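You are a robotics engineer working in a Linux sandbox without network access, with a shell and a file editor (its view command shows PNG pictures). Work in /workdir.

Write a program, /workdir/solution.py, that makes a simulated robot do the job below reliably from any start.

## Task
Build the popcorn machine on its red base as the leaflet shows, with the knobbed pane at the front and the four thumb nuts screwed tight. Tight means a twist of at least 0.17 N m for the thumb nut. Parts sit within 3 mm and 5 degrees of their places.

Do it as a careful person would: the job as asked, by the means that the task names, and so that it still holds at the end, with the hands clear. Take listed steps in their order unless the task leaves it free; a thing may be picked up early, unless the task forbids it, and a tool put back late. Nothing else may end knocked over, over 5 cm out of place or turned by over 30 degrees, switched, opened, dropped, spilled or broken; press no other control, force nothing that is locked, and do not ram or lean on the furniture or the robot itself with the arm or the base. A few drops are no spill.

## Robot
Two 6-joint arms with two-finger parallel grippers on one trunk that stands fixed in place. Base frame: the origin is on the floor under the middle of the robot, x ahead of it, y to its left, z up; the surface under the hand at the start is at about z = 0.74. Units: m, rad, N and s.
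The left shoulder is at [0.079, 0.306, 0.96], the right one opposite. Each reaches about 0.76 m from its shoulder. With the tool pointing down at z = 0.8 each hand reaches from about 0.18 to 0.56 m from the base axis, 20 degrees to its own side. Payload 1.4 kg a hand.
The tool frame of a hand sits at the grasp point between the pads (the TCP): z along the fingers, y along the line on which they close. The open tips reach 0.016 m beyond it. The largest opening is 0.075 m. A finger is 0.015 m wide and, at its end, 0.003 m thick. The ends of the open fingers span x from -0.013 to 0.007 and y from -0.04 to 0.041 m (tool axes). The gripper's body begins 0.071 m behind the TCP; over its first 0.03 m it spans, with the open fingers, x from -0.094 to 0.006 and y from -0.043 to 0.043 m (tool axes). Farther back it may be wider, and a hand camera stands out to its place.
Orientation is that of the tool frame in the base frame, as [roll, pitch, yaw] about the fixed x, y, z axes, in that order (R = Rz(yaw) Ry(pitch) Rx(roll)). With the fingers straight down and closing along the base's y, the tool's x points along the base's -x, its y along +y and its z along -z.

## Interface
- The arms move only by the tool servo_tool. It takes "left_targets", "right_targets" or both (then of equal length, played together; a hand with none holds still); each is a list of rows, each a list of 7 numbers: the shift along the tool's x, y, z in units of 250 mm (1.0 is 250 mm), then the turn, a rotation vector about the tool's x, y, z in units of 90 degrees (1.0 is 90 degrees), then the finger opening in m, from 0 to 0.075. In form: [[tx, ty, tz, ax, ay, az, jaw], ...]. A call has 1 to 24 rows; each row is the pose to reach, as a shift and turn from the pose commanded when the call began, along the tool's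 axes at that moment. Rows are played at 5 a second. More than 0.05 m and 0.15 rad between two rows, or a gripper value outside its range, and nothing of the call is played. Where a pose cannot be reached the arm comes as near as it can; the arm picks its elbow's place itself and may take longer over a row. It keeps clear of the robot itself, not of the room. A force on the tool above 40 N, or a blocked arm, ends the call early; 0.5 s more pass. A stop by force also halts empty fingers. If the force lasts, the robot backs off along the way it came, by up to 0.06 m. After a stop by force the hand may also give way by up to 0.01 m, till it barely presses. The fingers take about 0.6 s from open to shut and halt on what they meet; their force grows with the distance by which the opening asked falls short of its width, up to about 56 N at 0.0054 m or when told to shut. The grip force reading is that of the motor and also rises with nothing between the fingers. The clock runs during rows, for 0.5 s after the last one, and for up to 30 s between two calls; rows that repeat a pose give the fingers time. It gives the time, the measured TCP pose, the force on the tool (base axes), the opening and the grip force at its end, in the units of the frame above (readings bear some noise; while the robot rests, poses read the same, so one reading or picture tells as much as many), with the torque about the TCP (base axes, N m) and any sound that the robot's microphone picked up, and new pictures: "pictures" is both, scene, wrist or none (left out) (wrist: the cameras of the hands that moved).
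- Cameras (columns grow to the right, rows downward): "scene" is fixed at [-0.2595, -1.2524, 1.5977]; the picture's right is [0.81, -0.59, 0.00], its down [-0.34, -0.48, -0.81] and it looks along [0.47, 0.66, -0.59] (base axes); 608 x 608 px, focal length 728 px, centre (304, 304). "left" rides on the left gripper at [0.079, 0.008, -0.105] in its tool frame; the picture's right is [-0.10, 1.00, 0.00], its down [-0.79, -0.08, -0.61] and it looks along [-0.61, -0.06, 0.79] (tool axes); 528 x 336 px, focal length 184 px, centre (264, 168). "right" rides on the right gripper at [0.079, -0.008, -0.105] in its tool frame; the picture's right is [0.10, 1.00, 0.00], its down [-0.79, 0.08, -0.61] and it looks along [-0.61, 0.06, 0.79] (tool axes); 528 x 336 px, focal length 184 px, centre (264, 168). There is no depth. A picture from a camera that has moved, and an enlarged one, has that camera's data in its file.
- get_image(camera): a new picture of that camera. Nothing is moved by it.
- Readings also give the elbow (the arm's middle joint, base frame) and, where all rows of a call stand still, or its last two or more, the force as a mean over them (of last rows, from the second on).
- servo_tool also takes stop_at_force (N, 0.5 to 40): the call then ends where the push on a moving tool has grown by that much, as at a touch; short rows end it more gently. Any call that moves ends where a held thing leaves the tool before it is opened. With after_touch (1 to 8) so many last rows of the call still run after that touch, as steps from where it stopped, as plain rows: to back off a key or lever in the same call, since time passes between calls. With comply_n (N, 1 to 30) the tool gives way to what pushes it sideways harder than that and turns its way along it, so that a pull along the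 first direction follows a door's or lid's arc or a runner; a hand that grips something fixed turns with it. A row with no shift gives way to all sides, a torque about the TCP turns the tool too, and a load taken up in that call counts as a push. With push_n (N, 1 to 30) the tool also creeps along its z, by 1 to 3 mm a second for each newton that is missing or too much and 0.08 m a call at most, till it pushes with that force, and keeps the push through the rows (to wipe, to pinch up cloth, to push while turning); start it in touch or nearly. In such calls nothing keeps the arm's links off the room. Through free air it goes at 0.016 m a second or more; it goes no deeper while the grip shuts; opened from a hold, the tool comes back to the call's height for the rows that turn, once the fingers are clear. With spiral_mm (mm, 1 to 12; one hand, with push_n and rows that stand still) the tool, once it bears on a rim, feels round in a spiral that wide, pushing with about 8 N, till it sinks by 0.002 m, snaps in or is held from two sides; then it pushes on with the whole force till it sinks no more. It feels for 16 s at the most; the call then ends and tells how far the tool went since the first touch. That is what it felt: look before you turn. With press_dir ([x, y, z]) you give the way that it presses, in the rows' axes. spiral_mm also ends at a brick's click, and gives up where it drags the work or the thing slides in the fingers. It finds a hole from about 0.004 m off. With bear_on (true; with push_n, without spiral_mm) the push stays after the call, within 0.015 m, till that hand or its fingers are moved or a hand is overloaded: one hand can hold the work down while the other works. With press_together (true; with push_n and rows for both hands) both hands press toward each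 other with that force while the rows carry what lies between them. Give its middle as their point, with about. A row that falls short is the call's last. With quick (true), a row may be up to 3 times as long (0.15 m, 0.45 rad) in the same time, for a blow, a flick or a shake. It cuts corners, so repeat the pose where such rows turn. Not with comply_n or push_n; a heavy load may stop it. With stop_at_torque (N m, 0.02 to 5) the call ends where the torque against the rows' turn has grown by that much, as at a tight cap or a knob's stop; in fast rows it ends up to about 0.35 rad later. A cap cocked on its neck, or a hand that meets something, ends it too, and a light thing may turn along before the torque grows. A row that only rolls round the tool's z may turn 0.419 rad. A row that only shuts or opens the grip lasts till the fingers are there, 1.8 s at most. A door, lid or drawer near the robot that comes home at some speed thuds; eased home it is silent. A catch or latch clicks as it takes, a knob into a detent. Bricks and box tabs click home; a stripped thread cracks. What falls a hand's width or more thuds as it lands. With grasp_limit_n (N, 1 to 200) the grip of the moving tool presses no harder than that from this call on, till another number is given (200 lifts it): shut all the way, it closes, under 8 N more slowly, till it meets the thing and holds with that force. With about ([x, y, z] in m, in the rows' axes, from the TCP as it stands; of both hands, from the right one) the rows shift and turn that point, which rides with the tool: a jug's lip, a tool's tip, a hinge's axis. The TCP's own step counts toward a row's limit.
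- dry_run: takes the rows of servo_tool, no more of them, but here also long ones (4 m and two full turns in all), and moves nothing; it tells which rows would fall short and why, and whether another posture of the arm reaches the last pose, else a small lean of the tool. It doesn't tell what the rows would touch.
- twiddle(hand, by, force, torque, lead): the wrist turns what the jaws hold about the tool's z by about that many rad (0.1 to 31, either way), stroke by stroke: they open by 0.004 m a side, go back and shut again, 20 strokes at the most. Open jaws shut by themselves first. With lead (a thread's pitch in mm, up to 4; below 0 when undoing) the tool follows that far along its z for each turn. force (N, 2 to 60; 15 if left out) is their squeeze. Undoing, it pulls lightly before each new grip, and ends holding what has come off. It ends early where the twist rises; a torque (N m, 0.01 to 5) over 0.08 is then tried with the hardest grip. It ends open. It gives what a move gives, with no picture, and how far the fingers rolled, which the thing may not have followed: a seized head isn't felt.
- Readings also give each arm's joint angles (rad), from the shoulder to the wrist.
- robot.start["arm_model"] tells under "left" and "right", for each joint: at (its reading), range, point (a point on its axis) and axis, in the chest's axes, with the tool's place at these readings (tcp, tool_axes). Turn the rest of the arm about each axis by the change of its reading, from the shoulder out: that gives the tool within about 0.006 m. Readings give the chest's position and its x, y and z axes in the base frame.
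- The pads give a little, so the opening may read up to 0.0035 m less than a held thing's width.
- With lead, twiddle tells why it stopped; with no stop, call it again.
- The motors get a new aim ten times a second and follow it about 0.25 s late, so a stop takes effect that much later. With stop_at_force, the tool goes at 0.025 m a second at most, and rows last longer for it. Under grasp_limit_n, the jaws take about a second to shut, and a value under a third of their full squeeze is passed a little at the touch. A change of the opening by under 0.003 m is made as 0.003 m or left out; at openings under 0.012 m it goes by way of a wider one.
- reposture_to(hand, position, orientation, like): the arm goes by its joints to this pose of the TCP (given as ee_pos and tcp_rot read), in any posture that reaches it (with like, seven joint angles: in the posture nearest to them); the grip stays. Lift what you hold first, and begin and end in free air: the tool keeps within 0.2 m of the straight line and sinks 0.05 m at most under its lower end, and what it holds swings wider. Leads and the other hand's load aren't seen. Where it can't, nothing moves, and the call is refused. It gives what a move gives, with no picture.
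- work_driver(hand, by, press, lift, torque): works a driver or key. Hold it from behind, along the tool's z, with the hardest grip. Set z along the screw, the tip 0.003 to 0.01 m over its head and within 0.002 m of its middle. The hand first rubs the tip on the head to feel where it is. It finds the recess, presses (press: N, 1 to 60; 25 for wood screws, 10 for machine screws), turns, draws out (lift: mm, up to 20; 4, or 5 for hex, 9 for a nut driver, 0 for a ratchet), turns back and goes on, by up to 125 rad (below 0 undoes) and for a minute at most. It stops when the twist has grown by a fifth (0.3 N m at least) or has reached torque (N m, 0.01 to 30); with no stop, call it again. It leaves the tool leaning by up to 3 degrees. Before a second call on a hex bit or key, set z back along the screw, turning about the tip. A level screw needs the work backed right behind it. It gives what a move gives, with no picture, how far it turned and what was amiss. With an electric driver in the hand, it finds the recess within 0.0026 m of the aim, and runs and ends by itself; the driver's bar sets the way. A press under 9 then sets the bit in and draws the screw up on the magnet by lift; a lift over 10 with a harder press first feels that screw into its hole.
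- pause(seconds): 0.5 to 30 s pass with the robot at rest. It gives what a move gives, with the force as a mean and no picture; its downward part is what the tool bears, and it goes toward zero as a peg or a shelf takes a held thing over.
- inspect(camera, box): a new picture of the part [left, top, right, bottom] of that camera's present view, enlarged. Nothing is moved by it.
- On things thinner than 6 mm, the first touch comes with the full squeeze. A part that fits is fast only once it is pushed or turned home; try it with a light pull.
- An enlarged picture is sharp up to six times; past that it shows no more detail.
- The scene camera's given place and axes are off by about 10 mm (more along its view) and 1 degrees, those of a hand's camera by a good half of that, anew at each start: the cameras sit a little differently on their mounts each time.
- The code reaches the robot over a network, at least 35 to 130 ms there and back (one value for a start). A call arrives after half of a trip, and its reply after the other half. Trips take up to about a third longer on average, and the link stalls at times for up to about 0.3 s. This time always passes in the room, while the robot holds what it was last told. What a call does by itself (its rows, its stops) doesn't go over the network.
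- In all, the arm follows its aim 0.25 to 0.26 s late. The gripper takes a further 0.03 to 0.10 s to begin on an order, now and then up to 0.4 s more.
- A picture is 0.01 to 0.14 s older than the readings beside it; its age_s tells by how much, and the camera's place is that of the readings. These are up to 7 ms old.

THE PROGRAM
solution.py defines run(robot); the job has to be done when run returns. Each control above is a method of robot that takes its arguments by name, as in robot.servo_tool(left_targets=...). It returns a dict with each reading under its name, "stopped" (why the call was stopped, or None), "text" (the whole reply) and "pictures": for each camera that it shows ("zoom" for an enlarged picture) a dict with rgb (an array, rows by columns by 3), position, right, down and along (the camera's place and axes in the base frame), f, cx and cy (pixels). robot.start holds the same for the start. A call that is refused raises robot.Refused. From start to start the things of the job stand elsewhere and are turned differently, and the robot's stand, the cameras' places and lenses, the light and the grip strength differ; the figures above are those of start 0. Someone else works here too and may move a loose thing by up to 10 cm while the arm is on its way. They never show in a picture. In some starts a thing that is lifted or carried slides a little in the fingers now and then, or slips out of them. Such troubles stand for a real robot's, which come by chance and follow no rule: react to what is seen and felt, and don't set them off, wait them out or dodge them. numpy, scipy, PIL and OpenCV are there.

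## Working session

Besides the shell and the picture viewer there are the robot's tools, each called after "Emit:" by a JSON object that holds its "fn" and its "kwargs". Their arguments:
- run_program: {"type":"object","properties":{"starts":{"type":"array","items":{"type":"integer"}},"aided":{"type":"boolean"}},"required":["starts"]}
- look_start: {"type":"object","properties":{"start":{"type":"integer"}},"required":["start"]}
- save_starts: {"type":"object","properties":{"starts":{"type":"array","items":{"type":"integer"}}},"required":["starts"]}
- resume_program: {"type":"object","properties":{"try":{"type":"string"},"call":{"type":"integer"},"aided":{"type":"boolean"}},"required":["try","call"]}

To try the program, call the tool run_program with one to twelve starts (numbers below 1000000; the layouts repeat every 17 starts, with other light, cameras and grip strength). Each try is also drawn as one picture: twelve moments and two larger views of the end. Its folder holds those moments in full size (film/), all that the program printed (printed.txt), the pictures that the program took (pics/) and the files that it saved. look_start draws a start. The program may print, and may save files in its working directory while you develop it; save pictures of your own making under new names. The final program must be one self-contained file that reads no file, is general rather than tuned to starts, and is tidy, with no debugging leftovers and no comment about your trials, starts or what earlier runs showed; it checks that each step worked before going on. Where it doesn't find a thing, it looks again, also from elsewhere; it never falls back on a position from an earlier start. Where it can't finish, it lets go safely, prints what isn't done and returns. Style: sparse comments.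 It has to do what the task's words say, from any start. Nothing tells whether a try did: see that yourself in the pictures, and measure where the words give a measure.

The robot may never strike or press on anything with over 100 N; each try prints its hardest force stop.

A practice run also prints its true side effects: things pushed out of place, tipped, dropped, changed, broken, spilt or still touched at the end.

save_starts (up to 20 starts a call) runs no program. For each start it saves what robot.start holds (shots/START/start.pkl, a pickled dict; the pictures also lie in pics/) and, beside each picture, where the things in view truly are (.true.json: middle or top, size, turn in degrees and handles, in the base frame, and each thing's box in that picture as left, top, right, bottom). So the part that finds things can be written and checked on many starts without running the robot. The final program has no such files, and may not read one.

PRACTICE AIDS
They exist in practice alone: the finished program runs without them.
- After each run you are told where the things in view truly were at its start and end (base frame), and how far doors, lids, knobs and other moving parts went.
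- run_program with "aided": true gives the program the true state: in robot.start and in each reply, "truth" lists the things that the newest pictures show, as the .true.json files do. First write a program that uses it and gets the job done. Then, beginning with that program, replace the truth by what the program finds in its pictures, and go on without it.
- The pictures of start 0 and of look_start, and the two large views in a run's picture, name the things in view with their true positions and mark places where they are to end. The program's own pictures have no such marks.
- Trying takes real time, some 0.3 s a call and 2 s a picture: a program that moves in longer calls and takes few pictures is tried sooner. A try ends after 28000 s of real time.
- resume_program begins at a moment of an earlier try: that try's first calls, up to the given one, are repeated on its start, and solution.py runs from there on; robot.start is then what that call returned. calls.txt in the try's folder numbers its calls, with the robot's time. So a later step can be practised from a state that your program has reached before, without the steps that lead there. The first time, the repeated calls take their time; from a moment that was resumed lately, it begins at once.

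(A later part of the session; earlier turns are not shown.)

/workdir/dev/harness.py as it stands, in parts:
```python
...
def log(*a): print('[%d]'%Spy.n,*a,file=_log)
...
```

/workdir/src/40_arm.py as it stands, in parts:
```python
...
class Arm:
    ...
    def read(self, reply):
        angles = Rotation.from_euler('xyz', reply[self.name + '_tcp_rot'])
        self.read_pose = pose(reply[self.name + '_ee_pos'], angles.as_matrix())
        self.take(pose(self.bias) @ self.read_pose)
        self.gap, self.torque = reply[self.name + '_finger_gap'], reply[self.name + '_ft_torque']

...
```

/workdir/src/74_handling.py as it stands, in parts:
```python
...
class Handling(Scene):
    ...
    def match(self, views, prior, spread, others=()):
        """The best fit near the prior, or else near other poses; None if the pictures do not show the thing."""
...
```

```bash
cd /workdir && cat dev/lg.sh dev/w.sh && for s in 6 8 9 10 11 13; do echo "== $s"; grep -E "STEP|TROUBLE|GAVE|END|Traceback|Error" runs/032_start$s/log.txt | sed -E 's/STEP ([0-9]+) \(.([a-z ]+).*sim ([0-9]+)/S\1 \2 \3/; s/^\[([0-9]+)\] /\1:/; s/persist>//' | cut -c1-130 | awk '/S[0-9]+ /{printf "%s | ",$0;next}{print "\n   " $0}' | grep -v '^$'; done
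```

```text
#!/bin/bash
# dev/lg.sh RUN [pattern] : short log of each start
for r in /workdir/runs/$1*; do echo == $(basename $r); grep -E "${2:-TROUBLE|PLACED|refind|!|REFUSED|Error|Trouble|END|not seen|drag plan|relay|pass|base }" $r/log.txt | grep -v "   fit" | cut -c1-${3:-170}; done
#!/bin/bash
# dev/w.sh RUNDIR from to : log lines between two calls
awk -v a=$2 -v b=$3 '{n=substr($1,2,length($1)-2)+0; if(substr($1,1,1)=="[" && n>=a && n<=b) print}' /workdir/runs/$1*/log.txt | cut -c1-${4:-150}
== 6
87:S0 pan 118 | 128:S1 heater 206 | 162:S2 pot 259 | 197:S3 stirrer 307 | 231:S4 lid 359 | 304:S5 post 457 | 379:S6 post 570 | 447:S7 post 683 | 526:S8 post 797 | 602:S9 narrow pane 907 | 683:S10 narrow pane 1031 | 798:S11 wide pane 1196 | 
   807:TROUBLE the right arm is held back install>fetch>pick>grasp>reach:782
942:S12 knobbed pane 1455 | 997:S13 roof 1533 | 
   998:TROUBLE the roof could not be brought within reach install>fetch:1591
   1000:TROUBLE the roof could not be brought within reach install>fetch:1591
   1001:TROUBLE the roof could not be brought within reach install>fetch:1591
   1002:TROUBLE the roof could not be brought within reach install>fetch:1591
   1003:TROUBLE the roof could not be brought within reach install>fetch:1591
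   1004:TROUBLE the roof could not be brought within reach install>fetch:1591
   1005:TROUBLE the roof could not be brought within reach install>fetch:1591
   1006:TROUBLE the roof could not be brought within reach install>fetch:1591
   1006:GAVE UP 13 the roof could not be brought within reach
   1007:END wall 2446 cpu 273 sim 1541
== 8
88:S0 pan 123 | 121:S1 heater 199 | 155:S2 pot 249 | 199:S3 stirrer 304 | 
   210:TROUBLE the stirrer is not where it was install>seat>approach>travel>glide>send:736
257:S4 lid 396 | 323:S5 post 492 | 377:S6 post 564 | 444:S7 post 665 | 513:S8 post 778 | 579:S9 narrow pane 880 | 630:S10 narrow pane 960 | 683:S11 wide pane 1046 | 
   692:TROUBLE the left arm is held back install>fetch>pick>grasp>reach:782
761:S12 knobbed pane 1180 | 818:S13 roof 1275 | 861:S14 nut 1348 | 
   907:TROUBLE the nut could not be held over its place install>start_nut>hover:1851
   940:TROUBLE the nut could not be held over its place install>start_nut>hover:1851
   973:TROUBLE the nut could not be held over its place install>start_nut>hover:1851
1113:S15 nut 1816 | 
   1118:TROUBLE the right arm is held back install>fetch>pick>grasp>reach:782
1272:S16 nut 2141 | 
   1285:TROUBLE the right arm is held back install>fetch>pick>grasp>reach:782
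   1396:TROUBLE the right arm is held back install>tighten>reach:782
   1402:TROUBLE the right arm is held back install>tighten>reach:782
   1408:TROUBLE the right arm is held back install>tighten>reach:782
   1414:TROUBLE the right arm is held back install>tighten>reach:782
   1420:TROUBLE the right arm is held back install>tighten>reach:782
   1426:TROUBLE the right arm is held back install>tighten>reach:782
   1432:TROUBLE the right arm is held back install>tighten>reach:782
   1432:GAVE UP 16 the right arm is held back
1435:S17 nut 2517 | 
   1447:TROUBLE the right arm is held back install>fetch>pick>reach:782
   1460:TROUBLE the right arm is held back install>start_nut>approach>hover>reach:782
   1462:TROUBLE the nut is not where it was back_off>line>steer>send:736
   1544:TROUBLE the nut was not found again refind:2155
   1619:TROUBLE the nut was not found again refind:2155
   1694:TROUBLE the nut was not found again refind:2155
   1769:TROUBLE the nut was not found again refind:2155
   1844:TROUBLE the nut was not found again refind:2155
   1844:GAVE UP 17 the nut was not found again
1845:S18 cup 3028 | 
   1848:TROUBLE the right arm was stopped on its way install>fetch>pick>grasp>travel:923
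   1851:TROUBLE the right arm was stopped on its way install>fetch>pick>grasp>travel:923
   1854:TROUBLE the right arm was stopped on its way install>fetch>pick>grasp>travel:923
   1857:TROUBLE the right arm was stopped on its way install>fetch>pick>grasp>travel:923
   1862:TROUBLE the right arm is held back install>fetch>pick>grasp>reach:782
   1867:TROUBLE the right arm is held back install>fetch>pick>grasp>reach:782
   1871:TROUBLE the right arm was stopped on its way install>fetch>pick>grasp>travel:923
   1876:TROUBLE the right arm is held back install>fetch>pick>grasp>reach:782
   1876:GAVE UP 18 the right arm is held back
1879:S19 sign 3104 | 
   1897:TROUBLE the base is not where it was install>seat>approach>sight:1827
   1975:TROUBLE the base was not found again refind:2155
   2050:TROUBLE the base was not found again refind:2155
   2125:TROUBLE the base was not found again refind:2155
   2201:TROUBLE the base was not found again refind:2155
   2221:TROUBLE the left arm is held back install>fetch>hand_over>grasp>reach:782
   2222:TROUBLE the sign could not be brought within reach install>fetch:1591
   2223:TROUBLE the sign could not be brought within reach install>fetch:1591
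   2223:GAVE UP 19 the sign could not be brought within reach
   2236:END wall 6556 cpu 427 sim 3652
== 9
87:S0 pan 112 | 123:S1 heater 194 | 160:S2 pot 249 | 200:S3 stirrer 302 | 235:S4 lid 358 | 298:S5 post 449 | 347:S6 post 524 | 418:S7 post 631 | 502:S8 post 753 | 564:S9 narrow pane 858 | 612:S10 narrow pane 953 | 703:S11 wide pane 1105 | 768:S12 knobbed pane 1218 | 814:S13 roof 1293 | 
   828:TROUBLE the right arm is held back install>fetch>relay>pick>reach:782
898:S14 nut 1437 | 
   1027:TROUBLE the right arm is held back install>tighten>reach:782
1065:S15 nut 1784 | 
   1069:TROUBLE the right arm is held back install>fetch>pick>grasp>reach:782
1193:S16 nut 2091 | 
   1197:TROUBLE the right arm is held back install>fetch>pick>grasp>reach:782
1344:S17 nut 2429 | 
   1502:TROUBLE the nut does not sit right install:2109
   1517:TROUBLE the right arm is held back install>fetch>pick>reach:782
   1522:TROUBLE the nut is not where it was back_off>line>steer>send:736
   1539:TROUBLE the nut is not where it was install>fetch>pick>reach>line>steer>send:736
   1556:TROUBLE the nut is not where it was install>fetch>pick>reach>line>steer>send:736
   1575:TROUBLE the nut is not where it was install>fetch>pick>reach>line>steer>send:736
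   1592:TROUBLE the nut is not where it was install>fetch>pick>reach>line>steer>send:736
   1609:TROUBLE the nut is not where it was install>fetch>pick>reach>line>steer>send:736
   1609:GAVE UP 17 the nut is not where it was
1611:S18 cup 2943 | 1651:S19 sign 3011 | 
   1701:END wall 6263 cpu 381 sim 3083
== 10
87:S0 pan 119 | 123:S1 heater 206 | 157:S2 pot 257 | 193:S3 stirrer 306 | 227:S4 lid 361 | 
   271:TROUBLE the right arm is held back bring_base>drag>grasp>reach:782
313:S5 post 490 | 373:S6 post 588 | 438:S7 post 698 | 505:S8 post 814 | 572:S9 narrow pane 926 | 629:S10 narrow pane 1026 | 698:S11 wide pane 1158 | 785:S12 knobbed pane 1321 | 
   794:TROUBLE the right arm is held back install>fetch>pick>grasp>reach:782
860:S13 roof 1443 | 913:S14 nut 1530 | 1054:S15 nut 1874 | 1187:S16 nut 2184 | 
   1319:TROUBLE the right arm is held back install>tighten>reach:782
   1325:TROUBLE the right arm is held back install>tighten>reach:782
   1331:TROUBLE the right arm is held back install>tighten>reach:782
   1352:TROUBLE the right arm is held back install>tighten>reach:782
   1358:TROUBLE the right arm is held back install>tighten>reach:782
   1364:TROUBLE the right arm is held back install>tighten>reach:782
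   1370:TROUBLE the right arm is held back install>tighten>reach:782
   1376:TROUBLE the right arm is held back install>tighten>reach:782
   1376:GAVE UP 16 the right arm is held back
1379:S17 nut 2631 | 
   1392:TROUBLE the right arm is held back install>fetch>pick>reach:782
   1401:TROUBLE the nut is not where it was install>start_nut>approach>travel>glide>send:736
   1482:TROUBLE the nut was not found again refind:2155
   1557:TROUBLE the nut was not found again refind:2155
   1632:TROUBLE the nut was not found again refind:2155
   1707:TROUBLE the nut was not found again refind:2155
   1782:TROUBLE the nut was not found again refind:2155
   1798:TROUBLE the nut is not where it was install>fetch>pick>grasp:1468
   1798:GAVE UP 17 the nut is not where it was
1801:S18 cup 3171 | 
   1807:TROUBLE the cup is not where it was install>fetch>pick>grasp:1468
   1840:TROUBLE the base is not where it was install>seat>approach>hover>sight:1827
   1884:TROUBLE the cup could not be held over its place install>seat>hover:1851
   1894:TROUBLE the right arm is held back install>seat>approach>hover>reach:782
   1930:TROUBLE the right arm is held back install>seat>hover>reach:782
   1938:TROUBLE the right arm is held back install>seat>approach>hover>reach:782
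   1953:TROUBLE the right arm is held back install>seat>hover>reach:782
   1961:TROUBLE the right arm is held back install>seat>approach>hover>reach:782
   1961:GAVE UP 18 the right arm is held back
1973:S19 sign 3506 | 
   2005:TROUBLE the base is not where it was install>seat>approach>sight:1827
   2027:TROUBLE the sign is not where it was install>seat>approach>hover>sight:1827
   2049:TROUBLE the sign is not where it was install>seat>approach>hover>sight:1827
   2060:TROUBLE the sign is not where it was install>seat>approach>sight:1827
   2076:TROUBLE the sign is not where it was install>seat>approach>hover>sight:1827
   2087:TROUBLE the base is not where it was install>seat>approach>sight:1827
   2102:TROUBLE the sign is not where it was install>seat>approach>sight:1827
   2113:TROUBLE the base is not where it was install>seat>approach>sight:1827
   2113:GAVE UP 19 the base is not where it was
   2120:TROUBLE the right arm is held back put_back>set_down>reach:782
   2128:TROUBLE the right arm is held back put_back>set_down>reach:782
   2136:TROUBLE the right arm is held back put_back>set_down>reach:782
   2142:TROUBLE the right arm is held back put_back>set_down>reach:782
   2152:TROUBLE the right arm is held back put_back>set_down>reach:782
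   2163:TROUBLE the right arm is held back put_back>set_down>reach:782
   2174:TROUBLE the right arm is held back put_back>set_down>reach:782
   2185:TROUBLE the right arm is held back put_back>set_down>reach:782
   2195:TROUBLE the right arm is held back put_back>set_down>reach:782
   2202:TROUBLE the right arm is held back put_back>set_down>reach:782
   2209:TROUBLE the right arm is held back put_back>set_down>reach:782
   2216:TROUBLE the right arm is held back put_back>set_down>reach:782
   2227:TROUBLE the right arm is held back put_back>set_down>reach:782
   2235:TROUBLE the right arm is held back put_back>set_down>reach:782
   2243:TROUBLE the right arm is held back put_back>set_down>reach:782
   2253:TROUBLE the right arm is held back put_back>set_down>reach:782
   2255:END wall 7195 cpu 537 sim 4194
== 11
87:S0 pan 122 | 123:S1 heater 207 | 156:S2 pot 258 | 193:S3 stirrer 310 | 244:S4 lid 378 | 
   320:TROUBLE the right arm is held back bring_base>drag>grasp>reach:782
411:S5 post 635 | 482:S6 post 745 | 544:S7 post 848 | 617:S8 post 970 | 683:S9 narrow pane 1081 | 
   694:TROUBLE the right arm is held back install>fetch>pick>reach:782
737:S10 narrow pane 1165 | 818:S11 wide pane 1309 | 
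   902:TROUBLE the right arm was stopped install>seat>sink>bear:1790
   920:TROUBLE the right arm is held back install>seat>approach>hover>reach:782
   938:TROUBLE the right arm is held back install>seat>approach>hover>reach:782
   956:TROUBLE the right arm is held back install>seat>approach>hover>reach:782
   974:TROUBLE the right arm is held back install>seat>approach>hover>reach:782
   992:TROUBLE the right arm is held back install>seat>approach>hover>reach:782
   1010:TROUBLE the right arm is held back install>seat>approach>hover>reach:782
   1028:TROUBLE the right arm is held back install>seat>approach>hover>reach:782
   1028:GAVE UP 11 the right arm is held back
   1036:TROUBLE the right arm is held back put_back>set_down>reach:782
   1046:TROUBLE the right arm is held back put_back>set_down>reach:782
   1056:TROUBLE the right arm is held back put_back>set_down>reach:782
   1066:TROUBLE the right arm is held back put_back>set_down>reach:782
   1076:TROUBLE the right arm is held back put_back>set_down>reach:782
   1084:TROUBLE the right arm was stopped on its way put_back>set_down>travel:923
   1088:TROUBLE the right arm was stopped on its way put_back>set_down>travel:923
   1090:TROUBLE the right arm was stopped on its way put_back>set_down>travel:923
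1093:S12 knobbed pane 1800 | 1201:S13 roof 1966 | 
   1356:TROUBLE the roof did not go in install>seat:2069
   1363:TROUBLE the roof could not be brought within reach install>fetch:1591
   1372:TROUBLE no free way for the right arm install>seat>approach>travel>route>route>route:917
   1455:TROUBLE the roof did not go in install>seat:2069
   1462:TROUBLE the roof could not be brought within reach install>fetch:1591
   1471:TROUBLE no free way for the right arm install>seat>approach>travel>route>route>route:917
   1544:TROUBLE the roof did not go in install>seat:2069
   1551:TROUBLE the roof could not be brought within reach install>fetch:1591
   1551:GAVE UP 13 the roof could not be brought within reach
   1554:TROUBLE no free way for the right arm put_back>set_down>travel>route>route>route:917
   1561:TROUBLE no free way for the right arm put_back>set_down>travel>route>route>route:917
   1568:TROUBLE no free way for the right arm put_back>set_down>travel>route>route>route:917
   1575:TROUBLE no free way for the right arm put_back>set_down>travel>route>route>route:917
   1582:TROUBLE no free way for the right arm put_back>set_down>travel>route>route>route:917
   1589:TROUBLE no free way for the right arm put_back>set_down>travel>route>route>route:917
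   1596:TROUBLE no free way for the right arm put_back>set_down>travel>route>route>route:917
   1603:TROUBLE no free way for the right arm put_back>set_down>travel>route>route>route:917
   1604:TROUBLE no free way for the right arm rest>travel>route>route>route:917
   1612:TROUBLE the right arm was stopped on its way rest>travel:923
   1619:TROUBLE no free way for the right arm rest>travel>route>route>route:917
   1626:TROUBLE no free way for the right arm rest>travel>route>route>route:917
   1633:TROUBLE no free way for the right arm rest>travel>route>route>route:917
   1640:TROUBLE no free way for the right arm rest>travel>route>route>route:917
   1647:TROUBLE no free way for the right arm rest>travel>route>route>route:917
   1654:TROUBLE no free way for the right arm rest>travel>route>route>route:917
   1655:TROUBLE no free way for the right arm put_back>set_down>travel>route>route>route:917
   1662:TROUBLE no free way for the right arm put_back>set_down>travel>route>route>route:917
   1669:TROUBLE no free way for the right arm put_back>set_down>travel>route>route>route:917
   1676:TROUBLE no free way for the right arm put_back>set_down>travel>route>route>route:917
   1683:TROUBLE no free way for the right arm put_back>set_down>travel>route>route>route:917
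   1690:TROUBLE no free way for the right arm put_back>set_down>travel>route>route>route:917
   1697:TROUBLE no free way for the right arm put_back>set_down>travel>route>route>route:917
   1704:TROUBLE no free way for the right arm put_back>set_down>travel>route>route>route:917
   1705:TROUBLE no free way for the right arm rest>travel>route>route>route:917
   1712:TROUBLE no free way for the right arm rest>travel>route>route>route:917
   1719:TROUBLE no free way for the right arm rest>travel>route>route>route:917
   1726:TROUBLE no free way for the right arm rest>travel>route>route>route:917
   1733:TROUBLE no free way for the right arm rest>travel>route>route>route:917
   1740:TROUBLE no free way for the right arm rest>travel>route>route>route:917
   1747:TROUBLE no free way for the right arm rest>travel>route>route>route:917
   1754:TROUBLE no free way for the right arm rest>travel>route>route>route:917
   1754:END wall 6451 cpu 1149 sim 3520
== 13
170:S0 pan 250 | 206:S1 heater 330 | 248:S2 pot 387 | 293:S3 stirrer 456 | 
   351:TROUBLE the stirrer is not where it was install>seat>hover>sight:1827
   363:TROUBLE the stirrer is not where it was install>seat>approach>hover>sight:1827
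415:S4 lid 654 | 500:S5 post 786 | 564:S6 post 893 | 628:S7 post 999 | 697:S8 post 1111 | 772:S9 narrow pane 1225 | 830:S10 narrow pane 1316 | 904:S11 wide pane 1443 | 
   917:TROUBLE the right arm is held back install>fetch>pick>reach:782
985:S12 knobbed pane 1593 | 
   1148:TROUBLE the knobbed pane could not be held over its place install>seat>slot>hover:1851
1242:S13 roof 2025 | 1308:S14 nut 2137 | 
   1448:TROUBLE the right arm is held back install>tighten>reach:782
1481:S15 nut 2491 | 1622:S16 nut 2818 | 1761:S17 nut 3149 | 
   1880:TROUBLE the right arm is held back install>tighten>reach:782
   1886:TROUBLE the right arm is held back install>tighten>reach:782
   1892:TROUBLE the right arm is held back install>tighten>reach:782
   1898:TROUBLE the right arm is held back install>tighten>reach:782
   1904:TROUBLE the right arm is held back install>tighten>reach:782
   1910:TROUBLE the right arm is held back install>tighten>reach:782
   1916:TROUBLE the right arm is held back install>tighten>reach:782
   1922:TROUBLE the right arm is held back install>tighten>reach:782
   1922:GAVE UP 17 the right arm is held back
1925:S18 cup 3539 | 1962:S19 sign 3603 | 
   2028:END wall 7027 cpu 463 sim 3729
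```

```bash
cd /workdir
cat > dev/sum.sh <<'E'
#!/bin/bash
# dev/sum.sh RUN : troubles of each start, deduplicated
python - "$1" <<'P'
import sys,glob,re,collections
for d in sorted(glob.glob('/workdir/runs/%s_start*'%sys.argv[1]),key=lambda d:int(d.split('start')[-1])):
    step='learn';out=collections.OrderedDict();end=''
    try: L=open(d+'/log.txt').read().split('\n')
    except OSError: continue
    for l in L:
        m=re.match(r"\[(\d+)\] STEP (\d+) \('([a-z ]+)",l)
        if m: step=m[2]+' '+m[3]
        m=re.match(r'\[(\d+)\] (TROUBLE|GAVE UP|Traceback)(.*)',l)
        if m:
            t=m[3].replace('install>','').replace('persist>','').replace(' the ',' ').replace('route>route>','')
            out.setdefault((step,'GAVE UP' if m[2]=='GAVE UP' else t[:100]),[]).append(m[1])
        if ' END ' in l: end=l
    print('==',d.split('start')[-1],end or 'at '+step)
    for (s,t),c in out.items(): print('  ',s,'@'+c[0],'x%d'%len(c)*(len(c)>1),t)
P
E
chmod +x dev/sum.sh; dev/w.sh 032_start13 1835 1892 130 | grep -v "   fit\|CHECK"; dev/w.sh 032_start10 1290 1326 130 | grep -v "   fit\|CHECK"
```

```text
[1840]   stroke 6 24 0.08 24.2 [-0.6  1.5 -1.8  8.7 13.5  4.9]
[1845]   stroke 7 24 0.1 23.8 [ 0.2  0.7 -1.2  2.6  5.2  7. ]
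[1850]   stroke 8 24 0.08 24.2 [-0.4  1.3 -0.2  1.  -3.9  5.2]
[1855]   stroke 9 24 0.07 24.4 [-0.4  0.8 -0.8  4.2  4.8  2.9]
[1860]   stroke 10 24 0.09 24.0 [-0.4  0.9  0.4  0.9  4.1  3. ]
[1865]   stroke 11 24 0.15 24.0 [ 1.2 -1.4 -0.7 -9.7 -4.4 14.2]
[1870]   stroke 12 24 0.13 24.0 [ 0.6 -1.4 -1.  -8.5 -8.2 12.2]
[1875]   ! servo_tool {'stopped': 'stopped in row 5 (right hand): the torque grew by the amount asked; the commanded pose is now t
[1875]   stroke 13 24 -0.09 24.2 [   2.5    4.5   -0.5   11.2   16.8 2686.6]
[1880] TROUBLE the right arm is held back persist>install>tighten>reach:782
[1886] TROUBLE the right arm is held back persist>install>tighten>reach:782
[1892] TROUBLE the right arm is held back persist>install>tighten>reach:782
[1293]   stroke 9 24 0.11 24.5 [ 0.8 -1.6 -0.2 -7.8 -6.2  6.1]
[1299]   stroke 10 24 0.11 23.8 [ 1.1 -1.6 -0.7 -4.6  0.4  3.2]
[1304]   stroke 11 24 0.08 24.1 [ 0.4 -0.8 -2.1 -2.   4.6 10.5]
[1309]   stroke 12 24 0.1 24.1 [ 0.2 -0.2 -1.1 -2.5  2.3 12.5]
[1314]   ! servo_tool {'stopped': 'stopped in row 3 (right hand): the torque grew by the amount asked; the commanded pose is now t
[1314]   stroke 13 24 -0.06 23.8 [   3.2    9.2   -3.    16.4  -13.5 3045.5]
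[1319] TROUBLE the right arm is held back persist>install>tighten>reach:782
[1325] TROUBLE the right arm is held back persist>install>tighten>reach:782
```

```bash
cd /workdir && grep -h "  ! " runs/032_start{8,11,13}/log.txt | sed -E 's/^\[[0-9]+\]//; s/[0-9.]+/N/g' | sort | uniq -c | sort -rn | head -12 | cut -c1-380; grep -n -B1 -A1 reposture runs/032_start13/calls.txt | cut -c1-150 | sed -n 1,16p; sed -n 1874,1882p runs/032_start13/calls.txt | cut -c1-250
```

```text
    120    ! servo_tool {'right hand out of reach, approached as far as the arm can': 'row N (row N: joint N at its end (N is at the shoulder); short by N m and N rad)'}
     16    ! servo_tool {'stopped': 'stopped in row N (right hand): the force on the tool passed its limit at N N (the readings are from after the stop); the commanded pose is now the measured one'}
      8    ! servo_tool {'stopped': 'stopped in row N (right hand): the torque grew by the amount asked; the commanded pose is now the measured one'}
      3    ! servo_tool {'stopped': 'stopped in row N (right hand): the held thing left the tool; the commanded pose is now the measured one'}
      2    ! servo_tool {'right hand out of reach, approached as far as the arm can': "row N (row N: the arm can't take that pose from this posture; short by N m and N rad)"}
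      1    ! servo_tool {'stopped': 'stopped in row N (right hand): the arm was blocked; the commanded pose is now the measured one'}
      1    ! servo_tool {'stopped': 'stopped in row N (right hand): the arm was blocked; the commanded pose is now the measured one', 'right hand out of reach, approached as far as the arm can': "row N (row N: the arm would meet the robot's body; short by N m and N rad)"}
      1    ! servo_tool {'stopped': 'stopped in row N (right hand): the arm was blocked (hand on something outside); the commanded pose is now the measured one'}
      1    ! servo_tool {'heard': 'thud, thud'}
1:1 0.8 s reposture_to
2-2 4.5 s servo_tool
3:3 5.3 s reposture_to
4-4 8.6 s servo_tool
--
1450-1450 2456.9 s servo_tool
1451:1451 2457.8 s reposture_to
1452-1452 2459.2 s servo_tool
--
1481-1481 2493.3 s get_image
1482:1482 2495.4 s reposture_to
1483-1483 2500.1 s servo_tool
--
1622-1622 2819.0 s get_image
1623:1623 2820.6 s reposture_to
1624-1624 2825.2 s servo_tool
1874 3468.2 s servo_tool
1875 3470.1 s servo_tool
1876 3471.6 s servo_tool
1877 3472.8 s servo_tool
1878 3474.2 s servo_tool
1879 3475.4 s servo_tool
1880 3475.6 s get_image
1881 3477.0 s servo_tool
1882 3479.8 s servo_tool
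```

```bash
cd /workdir && dev/w.sh 032_start11 876 904 150 | grep -v "CHECK" | cut -c1-140; for x in "6 800 807" "8 686 692" "10 788 794" "11 688 694" "13 910 917" "10 264 271" "11 314 320"; do set -- $x; echo "-- $1"; dev/w.sh 032_start$1 $2 $3 250 | grep -E "  ! |gap|TROUBLE" | cut -c1-230; done
```

```text
[876]    fit 0876_322 base/r 0.00 0.50 [ 2.7  0.2  5.5  8.6 -0.7  0.1]
[876]    fit 0876_323 post/r 0.00 0.50 [  0.1  -0.6   5.4  22.4 -13.7  -9.8]
[876]    fit 0876_324 post/r 0.67 0.48 [-0.5 -0.2 -0.6  0.5 -1.5 -1. ]
[878]    fit 0878_325 base/l 0.80 0.99 [ 2.2 -1.1  1.9  0.4  0.   0.4]
[878]    fit 0878_326 wide pane/l 0.65 0.61 [-0.4  0.7  0.7  3.3  0.9 -0.4]
[878]    fit 0878_327 post/l 0.67 0.39 [-0.   0.1  0.2  1.1 -0.1 -1. ]
[878]    fit 0878_328 post/l 0.51 0.40 [-0.  -0.  -0.1 -0.7  1.9 -1.3]
[878]    sight [-0.3 -0.4 -0.9 -0.2  0.4 -0.1] [ 0.1 -0.1  0.2  1.6  0.7 -2.1] [ 1.9 -0.4  2.4 -0.4 -0.1 -0.6]
[878]    leans [array([0.1, 1.1]), array([-0.8, -0.9])]
[878] hover [-1.8 -0.1  1.8  3.8 -0.1  1.1]
[881]    fit 0881_329 base/r 0.00 0.50 [-3.8  0.1  2.  -1.2 -6.4 -2.2]
[881]    fit 0881_330 post/r 0.00 0.50 [ 1.9  2.7  5.2  8.5 -1.5  2.9]
[881]    fit 0881_331 post/r 0.65 0.49 [-0.1 -0.1 -0.3  0.9  0.2 -0.6]
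[883]    fit 0883_332 base/l 0.77 0.99 [ 2.2 -0.8  1.7  0.4  0.   0.4]
[883]    fit 0883_333 wide pane/l 0.67 0.65 [ 0.   0.8  0.3  3.3  0.4 -0.3]
[883]    fit 0883_334 post/l 0.67 0.37 [-0.1  0.1  0.2  1.1 -0.6 -1.1]
[883]    fit 0883_335 post/l 0.47 0.36 [-0.  -0.1 -0.1 -1.3  3.3 -1. ]
[883]    sight [ 0.1 -0.2  0.1 -0.   0.2 -0.2] [-0.3  0.2  0.1 -0.4 -0.3  1.6] [ 2.  -0.2  2.3 -0.5  0.2 -0.8]
[883]    leans [array([0.3, 1.2]), array([-1.1, -1. ])]
[883] hover [-0.4 -0.8  0.1 -0.7  1.2  3.4]
[884]   catch 0.2 -2.7 [-1.3 -2.7 -5.6] [-0.9 -0.4 -0.2]
[887]    fit 0887_336 base/r 0.00 0.50 [-3.7  2.4 -1.1 -0.5 -2.7 -2.3]
[887]    fit 0887_337 post/r 0.00 0.50 [ -2.2  -0.8   4.4 -13.8  28.4   0.3]
[887]    fit 0887_338 post/r 0.65 0.42 [-0.2  0.6  0.5 -2.2 -0.6  2.1]
[889]    fit 0889_339 base/l 0.76 0.99 [ 2.1 -1.2  1.1  0.2 -0.1  0.4]
[889]    fit 0889_340 wide pane/l 0.71 0.63 [-0.9  0.2  1.6  2.5  0.9 -0.2]
[889]    fit 0889_341 post/l 0.63 0.35 [ 0.1 -0.   0.1  0.8  7.  -0.5]
[889]    fit 0889_342 post/l 0.56 0.39 [-0.  -0.1 -0.  -0.1  0.9 -0.4]
[889]    sight [ 0.2  0.7  0.8 -0.3 -0.5  0.6] [-0.4 -0.6  0.5 -0.8  0.1 -1.2] [ 1.7 -0.9  1.7 -0.9 -0.   0. ]
[889]    leans [array([-0.6,  2. ]), array([-1.1, -1.5])]
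[889]   second [-1.3  0.2  3.8] [-1.8  0.4 -9. ] [1. 0. 0.] [0. 1. 0.]
[890]   catch 0.2 0.2 [-0.9  0.2  0.5] [ 1.7  0.  -5.2]
[891]   catch 0.4 0.2 [-2.   0.2  0.6] [ 1.2 -0.5 -5. ]
[892]   catch 0.7 0.4 [-2.1  0.4  0.4] [ 1.5 -0.7 -5.6]
[893]   catch 1.0 1.8 [-2.2  1.8  0.7] [ 1.5 -1.3 -5.1]
[894]   catch 1.3 1.7 [-3.2  1.7  1. ] [ 1.6 -2.  -4.6]
[895]   catch 1.6 2.5 [-2.5  2.5  0.9] [ 2.6 -2.3 -5.3]
[896]   catch 1.9 3.0 [-2.6  3.   1. ] [ 2.2 -2.5 -5.4]
[897]   catch 2.2 3.7 [-2.2  3.7  0.7] [ 2.3 -2.8 -5.1]
[898]   catch 2.5 4.2 [-1.6  4.2  0.7] [ 2.4 -3.4 -4.9]
[899]   catch 2.8 4.7 [-1.9  4.7  0.7] [ 2.6 -3.9 -4.7]
[901]   ! servo_tool {'stopped': 'stopped in row 18 (right hand): the force on the tool passed its limit at 43 N (the readings are from afte
[902] TROUBLE the right arm was stopped persist>install>seat>sink>bear:1790
-- 6
[807] TROUBLE the right arm is held back persist>install>fetch>pick>grasp>reach:782
-- 8
[692] TROUBLE the left arm is held back persist>install>fetch>pick>grasp>reach:782
-- 10
[794] TROUBLE the right arm is held back persist>install>fetch>pick>grasp>reach:782
-- 11
[691] gap narrow pane 2.1
[694] TROUBLE the right arm is held back persist>install>fetch>pick>reach:782
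-- 13
[913] gap wide pane 2.2
[917] TROUBLE the right arm is held back persist>install>fetch>pick>reach:782
-- 10
[271] TROUBLE the right arm is held back persist>bring_base>drag>grasp>reach:782
-- 11
[320] TROUBLE the right arm is held back persist>bring_base>drag>grasp>reach:782
```

```bash
cd /workdir && dev/w.sh 032_start11 899 922 330 | grep -v "CHECK\|   fit\|leans" | cut -c1-200; dev/w.sh 032_start11 840 875 150 | grep -v "CHECK\|   fit\|leans\|sight" | cut -c1-120; python - <<'E'
import cv2,numpy as np,glob
d='/workdir/runs/032_start11/'
ims=[cv2.imread(d+f) for f in ('trouble_0901.jpg','trouble_0919.jpg','trouble_1027.jpg','after_11.jpg')]
cv2.imwrite('/workdir/tmp/x.png',np.hstack([cv2.resize(i[60:400,170:470],None,fx=1.3,fy=1.3) for i in ims]))
E
```

```text
[899]   catch 2.8 4.7 [-1.9  4.7  0.7] [ 2.6 -3.9 -4.7]
[901]   ! servo_tool {'stopped': 'stopped in row 18 (right hand): the force on the tool passed its limit at 43 N (the readings are from after the stop); the commanded pose is now the measured one'}
[902] TROUBLE the right arm was stopped persist>install>seat>sink>bear:1790
[908] direct wide pane 0.77
[911] view left 0.38 0.97 0.0 0.0
[917]    sight [-1.   1.1 -2.   1.1 -0.1  0.7] [-2.5 -1.2  0.3 -7.2 14.3  1.9] [ 4.3 -1.1  3.8  0.8 -1.9 -0.1]
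[920] TROUBLE the right arm is held back persist>install>seat>approach>hover>reach:782
[843] view right 0.21 0.84 0.03 0.0
[850] gap wide pane 2.1
[855] view left 0.43 0.96 0.0 0.0
[867] hover [-1.   1.9  0.4  9.2 -4.1  8.6]
[873] hover [-2.5 -0.  -0.4  6.1  3.  -1.1]
```

View /workdir/tmp/x.png

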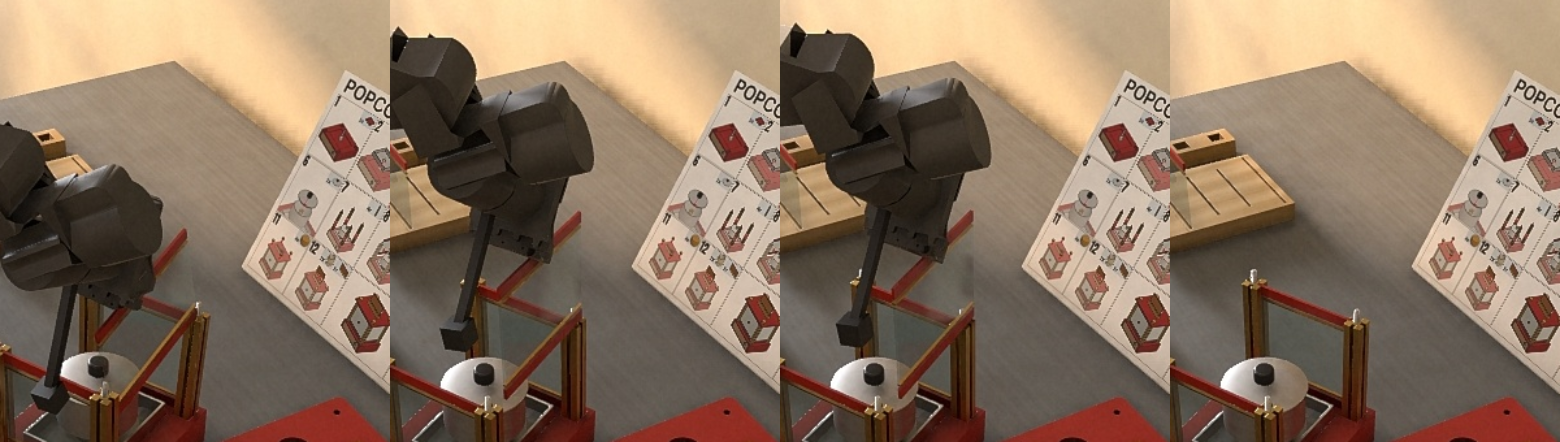

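```bash
cd /workdir && python - <<'E'
import glob,re
for d in sorted(glob.glob('runs/03[12]_start*')):
    L=open(d+'/log.txt').read().split('\n');step='';out=[]
    for i,l in enumerate(L):
        m=re.match(r"\[(\d+)\] STEP (\d+)",l)
        if m: step=m[2]
        if '  catch' in l and '  catch' not in L[i+1]:
            n=0
            while '  catch' in L[i-n]: n+=1
            second='second' in L[i-n]
            v=[float(x) for x in re.findall(r'-?\d+\.?\d*',l.split('catch')[1])]
            if v[4]>-3.5:
                al=[float(x) for x in re.findall(r'-?\d+\.?\d*',L[i-n].split('second')[1])][6:8] if second else None
                nxt=[x.split(']',1)[1][:42] for x in L[i+1:i+4] if 'sunk' in x or '!' in x][:2]
                out.append('  s%s %s n%d way %.1f along %s z %.1f Fz %.1f %s'%(step,'2nd' if second else '1st',n,v[1],al and round(v[2]*al[0]+v[3]*al[1],1),v[4],v[7],nxt))
            else: out.append('%s%d'%('b' if second else 'a',n))
    print(d[5:],' '.join(o for o in out if len(o)<5));[print(o) for o in out if len(o)>=5]
E
```

```text
031_start17 
031_start18 
031_start19 a1 b1 a1 b1 a1 b10 a5 b6
  s9 1st n7 way 13.3 along None z -2.8 Fz -2.5 []
031_start20 a1 b1 a1 b1 a3 b5 a5 b5
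031_start21 
031_start22 a1 b2 a6 a2 b5 a1 b1 a5 b5
032_start10 a1 b1 a1 b1 a1 b5 a2 b5
032_start11 a1 b1 a2 b1 a1 a1 b1
  s11 2nd n10 way 4.7 along -1.9 z 0.7 Fz -4.7 ["   ! servo_tool {'stopped': 'stopped in ro"]
  s12 1st n7 way 18.6 along None z -3.2 Fz -1.7 []
  s12 1st n9 way 9.9 along None z -2.5 Fz -2.9 []
032_start13 a2 b1 a6 b1 a1 b4 a1 b1 a1 b8 a1 b1 b1 a1 b1
  s12 1st n10 way 6.6 along None z 1.9 Fz -4.8 []
032_start6 a1 a2 b6 a1 a1 a1 b1 a1 b7 a2 b6
  s9 2nd n10 way 9.7 along -3.3 z 0.7 Fz -3.6 []
  s10 2nd n4 way 13.6 along -4.4 z 2.3 Fz -4.7 []
  s10 2nd n7 way 9.3 along -4.0 z 0.5 Fz -2.0 []
  s11 2nd n10 way 3.6 along -0.7 z -0.3 Fz -4.0 ['   sunk [-74.5  14.3  98.2  97.1 331.5 134', '   sunk [-30.8   9.9  88.4  60.4 213.9  25']
  s11 1st n10 way 5.8 along None z 1.1 Fz -4.9 []
032_start8 a1 b1 a4 b1 a2 b6 a5 b5
032_start9 a1 b1 a6 b1 a1 b8 a1 b1 a4 b2
```

```bash
cd /workdir && dev/w.sh 032_start8 880 908 150 | grep -v "CHECK\|leans\|base/" | cut -c1-110; echo; dev/w.sh 032_start9 1478 1503 150 | grep -v "CHECK\|leans\|base/\|wring" | cut -c1-110;  grep -h "PROBE\|settle\|PLACED nut" runs/032_start{9,13}/log.txt | cut -c1-90
```

```text
[881]    fit 0881_395 nut/r 0.75 0.52 [-0.1  0.8 -0.2  3.8  0.7 -0. ]
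[881]    fit 0881_396 roof/r 0.66 0.48 [ 1.  -0.1 -1.3  3.1 -0.5  1.5]
[881]    fit 0881_397 frame/r 0.66 0.94 [ 0.4 -0.5 -0.   0.1  0.1 -0. ]
[883]    fit 0883_399 nut/l 0.58 0.81 [-1.9  5.2  0.  10.9  3.6 -3.9]
[883]    fit 0883_400 roof/l 0.67 0.93 [-0.1 -0.9  0.8 -6.5 -3.6 -5.9]
[883]    fit 0883_401 frame/l 0.58 0.89 [ 0.1  0.6 -0.4 -0.1  0.3  0.2]
[883]    sight [-0.1  2.  -0.2  2.  -0.3  1. ] [ 0.4  1.3 -0.7  5.5 -0.6 -0.2] [-1.1  0.1 -0.3 -5.8  1.  -0.9]
[883] hover [ 3.   0.1 -2.   0.4  1.2  0. ]
[887]    fit 0887_403 nut/r 0.73 0.48 [-1.  -1.5 -0.  -1.4  3.8  0.1]
[887]    fit 0887_404 roof/r 0.65 0.35 [-1.3 -1.1  2.6  2.4 -1.  -0.7]
[887]    fit 0887_405 frame/r 0.00 0.50 [-0.7  1.9  0.1  0.7 -2.7  2.7]
[889]    fit 0889_407 nut/l 0.43 0.20 [ 1.2  2.  -0.2 -1.7  2.1  0.3]
[889]    fit 0889_408 roof/l 0.69 0.93 [-1.9  0.8 -0.4 -4.4 -2.4 -4.6]
[889]    fit 0889_409 frame/l 0.42 0.56 [-0.3 -0.2  0.   0.  -0.1 -0. ]
[889]    sight [ 0.4 -0.8 -0.   0.  -0.3  0.4] [ 0.1 -0.3  0.3  1.7 -1.7  1.9] [-1.2  0.9  0.2 -5.7 -0.8  0.9]
[889] hover [ 1.8  0.4 -1.8 -5.5 -1.1  0. ]
[893]    fit 0893_411 nut/r 0.75 0.49 [-0.1 -0.4  1.2 -3.7  3.  -0. ]
[893]    fit 0893_412 roof/r 0.65 0.42 [ 0.3 -0.2 -0.5  2.3 -0.3 -0.7]
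[893]    fit 0893_413 frame/r 0.66 0.94 [-0.5 -1.4  0.8 -0.2 -6.4 -1.2]
[895]    fit 0895_415 nut/l 0.51 0.41 [ 1.2  2.   0.3 -0.3  1.1  0.2]
[895]    fit 0895_416 roof/l 0.67 0.93 [-1.9  0.9 -0.6 -5.1 -2.9 -2.5]
[895]    fit 0895_417 frame/l 0.63 0.89 [-0.7  1.2 -0.2  0.1 -0.9 -5.7]
[895]    sight [-0.2  0.3 -0.3  0.3  0.8 -0.1] [ 0.  -0.   0.   0.9 -2.4 -2. ] [-1.3  1.1  0.7 -6.5 -0.5  1.9]
[895] hover [-1.1  1.9  3.6  7.8 10.7  0. ]
[898]    fit 0898_419 nut/r 0.72 0.48 [-1.5 -1.7 -1.1 -5.6  6.2  0. ]
[898]    fit 0898_420 roof/r 0.70 0.36 [-0.1 -0.5 -0.1  1.8 -0.3  0.5]
[898]    fit 0898_421 frame/r 0.00 0.86 [-0.5 -1.1 -0.5 13.3  4.1  1.4]
[900]    fit 0900_423 nut/l 0.43 0.50 [  0.7   3.4   0.2  52.9 -13.9  -4.7]
[900]    fit 0900_424 roof/l 0.64 0.91 [-2.   0.9 -0.2 -3.4 -3.2  0. ]
[900]    fit 0900_425 frame/l 0.39 0.49 [-0.1 -0.   0.   0.  -0.  -0. ]
[900]    sight [ 0.  -0.2  0.1 -0.7 -0.4  0.2] [ 0.1 -0.1  0.1  0.6 -2.8  3.4] [-0.9  1.1  0.6 -6.3 -1.1  2.2]
[900] hover [ 2.  -1.3 -2.6 -8.3 -4.1 -0. ]
[904]    fit 0904_427 nut/r 0.75 0.52 [ 1.  -0.4  2.2 -6.9  2.5 -0.1]
[904]    fit 0904_428 roof/r 0.67 0.46 [ 0.5 -0.  -0.8  1.7  0.   0.3]
[904]    fit 0904_429 frame/r 0.60 0.95 [ 0.1  0.6  0.4 -0.1 -0.1  0. ]
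[906]    fit 0906_431 nut/l 0.66 0.32 [ 0.5  2.3 -0.9 -2.  -0.1  0.1]
[906]    fit 0906_432 roof/l 0.63 0.93 [-1.   0.   1.  -4.2 -2.4 -0.3]
[906]    fit 0906_433 frame/l 0.59 0.87 [-0.1 -0.2  0.1  0.  -0.1 -0. ]
[906]    sight [-0.2  0.   0.  -0.8  0.1  0.4] [-0.1  0.7 -0.6 -2.6  4.1 -1.3] [-1.2  1.   0.2 -5.5  0.9  0.7]
[906] hover [-1.4  1.6  4.7  2.4  2.3 -0. ]
[907] TROUBLE the nut could not be held over its place persist>install>start_nut>hover:1851
[908] strokes [ 2  1  0  0 17 19 21  3]
[908] direct nut 0.56

[1492]    fit 1492_595 nut/r 0.76 0.62 [ 1.3 -3.3  3.2 17.   5.6  0.1]
[1492]    fit 1492_596 roof/r 0.64 1.00 [-0.8 -2.2 -2.7  3.5  6.4 -3. ]
[1492]    fit 1492_597 frame/r 0.00 0.50 [-2.1 -0.3  1.5  4.3  0.5 -0.7]
[1494]    fit 1494_599 nut/l 0.00 0.50 [ 0.6 -2.4  0.8  4.2 30.3 -3.8]
[1494]    fit 1494_600 roof/l 0.00 0.50 [-0.1  2.6  1.3 24.1 14.4 14.3]
[1494]    fit 1494_601 frame/l 0.00 0.50 [  7.9  -0.  -10.7  -5.5 -15.   -4.3]
[1494]    sight [-0.8 -1.7 -0.8 -3.9  1.2 -0.4] [ 1.3 -3.4  3.3 17.8  6.1  0.1] [0. 0. 0. 0. 0. 0.]
[1494] PLACED nut [ -8.9   5.6   3.9 -19.3  10.9   0.5] 1.31
[1494] view right 0.18 0.13 0.0 0.0
[1495] view left 0.34 0.89 0.0 0.0
[1499]    fit 1499_603 nut/r 0.77 0.76 [-1.4  0.4  0.9  1.5 -5.1 -0.1]
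[1499]    fit 1499_604 roof/r 0.72 0.99 [-3.   1.  -3.4  0.9 -3.3 -2. ]
[1499]    fit 1499_605 frame/r 0.00 0.50 [-0.5 -1.9  0.9  4.7 -3.7  8.9]
[1501]    fit 1501_607 nut/l 0.57 0.59 [ -5.8   1.6   1.5 -38.8 -10.6   5.9]
[1501]    fit 1501_608 roof/l 0.00 0.84 [ -0.6   2.6   1.7 -10.2   0.2 -10.9]
[1501]    fit 1501_609 frame/l 0.00 0.50 [ 1.9 -2.9  0.7 -3.8  3.1  2.7]
[1501]    sight [ 4.  -1.1  0.1 -0.1 -5.6 -2.2] [ -1.6   0.1   1.  -24.5  -1.4  -1.5] [  3.3   3.5   1.2   0.9
[1501] PLACED nut [-5.9  1.7  5.4 -4.  -8.5  1.2] 1.79
[1502] TROUBLE the nut does not sit right persist>install:2109
[1502] strokes [ 7 11 24 24 24 23 21 21]
[1502] direct nut 1.05
[871]   settle 3 -1.1 [-0.7 -0.2  0.7  2.6  2.1 -1.6] [ 0.3 -0.2 -6.4]
[872]   settle 4 -3.1 [-0.  -0.7  2.7  2.6  1.8  0.3] [ 0.2 -0.4 -3.2]
[873]   settle 5 -4.3 [-1.   0.2  3.5  3.2  5.6  7. ] [-0.  -0.4 -2.4]
[874]   settle 6 -6.3 [-2.2  0.2  5.4  4.2  5.9  0.4] [-0.1 -0.4 -3.2]
[875]   settle 7 -8.7 [ 0.1 -0.9  7.6  4.2  6.8  6.8] [-0.  -0.4 -2.2]
[876]   settle 0 -10.4 [-0.6 -0.8  9.5  3.8  5.9  5.1] [-0.  -0.4 -2.2]
[883]   settle 3 2.3 [-0.2 -1.2 -3.2  2.6  6.5  0.7] [-0.1 -0.2 -2.8]
[884]   settle 4 2.3 [ 0.4 -0.9 -3.2 -5.8  4.2 -1.5] [ 0.1 -0.6 -1.7]
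[885]   settle 5 2.8 [-1.  -0.7 -3.6 -4.1  4.2 -0.7] [ 0.  -0.6 -1.8]
[886]   settle 6 3.0 [-0.8 -0.5 -3.6 -2.3  3.9  8. ] [ 0.  -0.5 -1.9]
[887]   settle 7 3.6 [-0.3  0.  -4.3 -6.1  1.8  0.9] [ 0.1 -0.6 -2.1]
[924]   settle 3 1.7 [ 0.8 -0.9 -1.8 -2.8 -3.8 -1.3] [ 0.7  0.3 -0.3]
[928]   PROBE [ 1.6 -0.4  6.1] [0.3 0.7 0. ]
[1064] PLACED nut [ 2.4  1.   1.5  0.1  5.4 -0.4] 0.52
[1101]   settle 3 0.8 [-0.1  1.7 -1.   8.2  4.7  1.2] [-0.  -0.4 -3.1]
[1102]   settle 4 1.7 [ 0.3  2.4 -1.8  2.3 -0.5  0.3] [ 0.1  0.4 -2.1]
[1106]   PROBE [-0.5  1.8  7. ] [0.7 2.4 0.3]
[1192] PLACED nut [  1.3   4.4   2.9 -13.9  16.8   0.9] 0.95
[1233]   settle 3 1.9 [-0.6 -0.1 -2.   1.7 -0.3  2.6] [ 0.6  0.7 -2.7]
[1237]   PROBE [0.2 0.4 6.6] [ 1.4 -0.1 -0.6]
[1343] PLACED nut [ 1.  -0.4  2.  -1.8 12.8  3.3] 0.67
[1381]   settle 3 -0.0 [-0.3  0.2 -0.   4.9  6.2 -8. ] [-0.1 -0.1 -5.1]
[1382]   settle 4 0.2 [ 0.5  0.3 -0.3  5.9  0.7  0.5] [-0.4 -0.1 -1.5]
[1383]   settle 5 0.6 [-0.4  0.  -0.7  5.8  3.6 -2.5] [-0.4  0.3 -1.2]
[1384]   settle 6 0.8 [-0.3 -0.3 -0.8  3.9 -1.3 -3.2] [-0.3  0.2 -1.8]
[1385]   settle 7 1.6 [-0.1 -0.3 -1.7  1.1  2.2 -1.1] [-0.3  0.2 -1.2]
[1389]   PROBE [-1.   2.4  8.6] [-8.9  2.6 -0.7]
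[1494] PLACED nut [ -8.9   5.6   3.9 -19.3  10.9   0.5] 1.31
[1501] PLACED nut [-5.9  1.7  5.4 -4.  -8.5  1.2] 1.79
[1640]   settle 3 3.5 [-0.1 -0.1 -3.6  0.7 -1.8  2.2] [ 0.7 -0.2 -3.2]
[1295]   settle 3 -0.7 [ 0.4 -0.8  0.1 -3.1 -3.7  1.6] [ 0.7 -0.5 -5.9]
[1296]   settle 4 -0.6 [ 1.7  0.1  0.2 -3.  -1.8 11.1] [-0.3 -0.3 -1.6]
[1297]   settle 5 3.2 [-0.8  2.4 -5.1 16.4  4.2  4.1] [-0.3 -0.4  1.5]
[1338]   settle 3 0.5 [ 0.8 -0.8 -0.5 -3.1 -5.   0.7] [ 0.5 -0.1 -3.5]
[1339]   settle 4 3.0 [ 1.7  2.4 -3.1  0.8  8.1  3.9] [-0.3 -0.  -1.5]
[1343]   PROBE [-0.9  0.2  6.6] [ 0.4  0.3 -0.7]
[1480] PLACED nut [-1.6 -0.8  0.6  2.4 -4.2  1.5] 0.52
[1511]   settle 3 2.5 [-0.   0.  -2.6  5.1 -3.7 -3.9] [ 0.4 -0.7 -2.1]
[1515]   PROBE [0.1 1.2 6.3] [-0.2 -0.7 -0.8]
[1621] PLACED nut [-0.3 -0.9  1.6 11.3 -1.4  0.9] 0.55
[1654]   settle 3 2.5 [-0.3 -0.3 -2.6 -2.8 -0.3  0.9] [ 0.3  0.4 -2. ]
[1658]   PROBE [-0.4 -0.3  6.4] [-0.3  0.4 -0.8]
[1760] PLACED nut [-0.7 -0.4  1.   1.9 -6.2  1.8] 0.32
[1794]   settle 3 2.3 [-0.9 -0.5 -2.4 -4.5  4.7  4.7] [ 0.6  1.1 -3.1]
[1798]   PROBE [0.6 0.5 6.2] [-1.4  0.1 -1.3]
[1951]   settle 3 3.8 [ 0.5  1.3 -3.8  0.1  0.6 -0.7] [ 0.3  0.2 -2.1]
```

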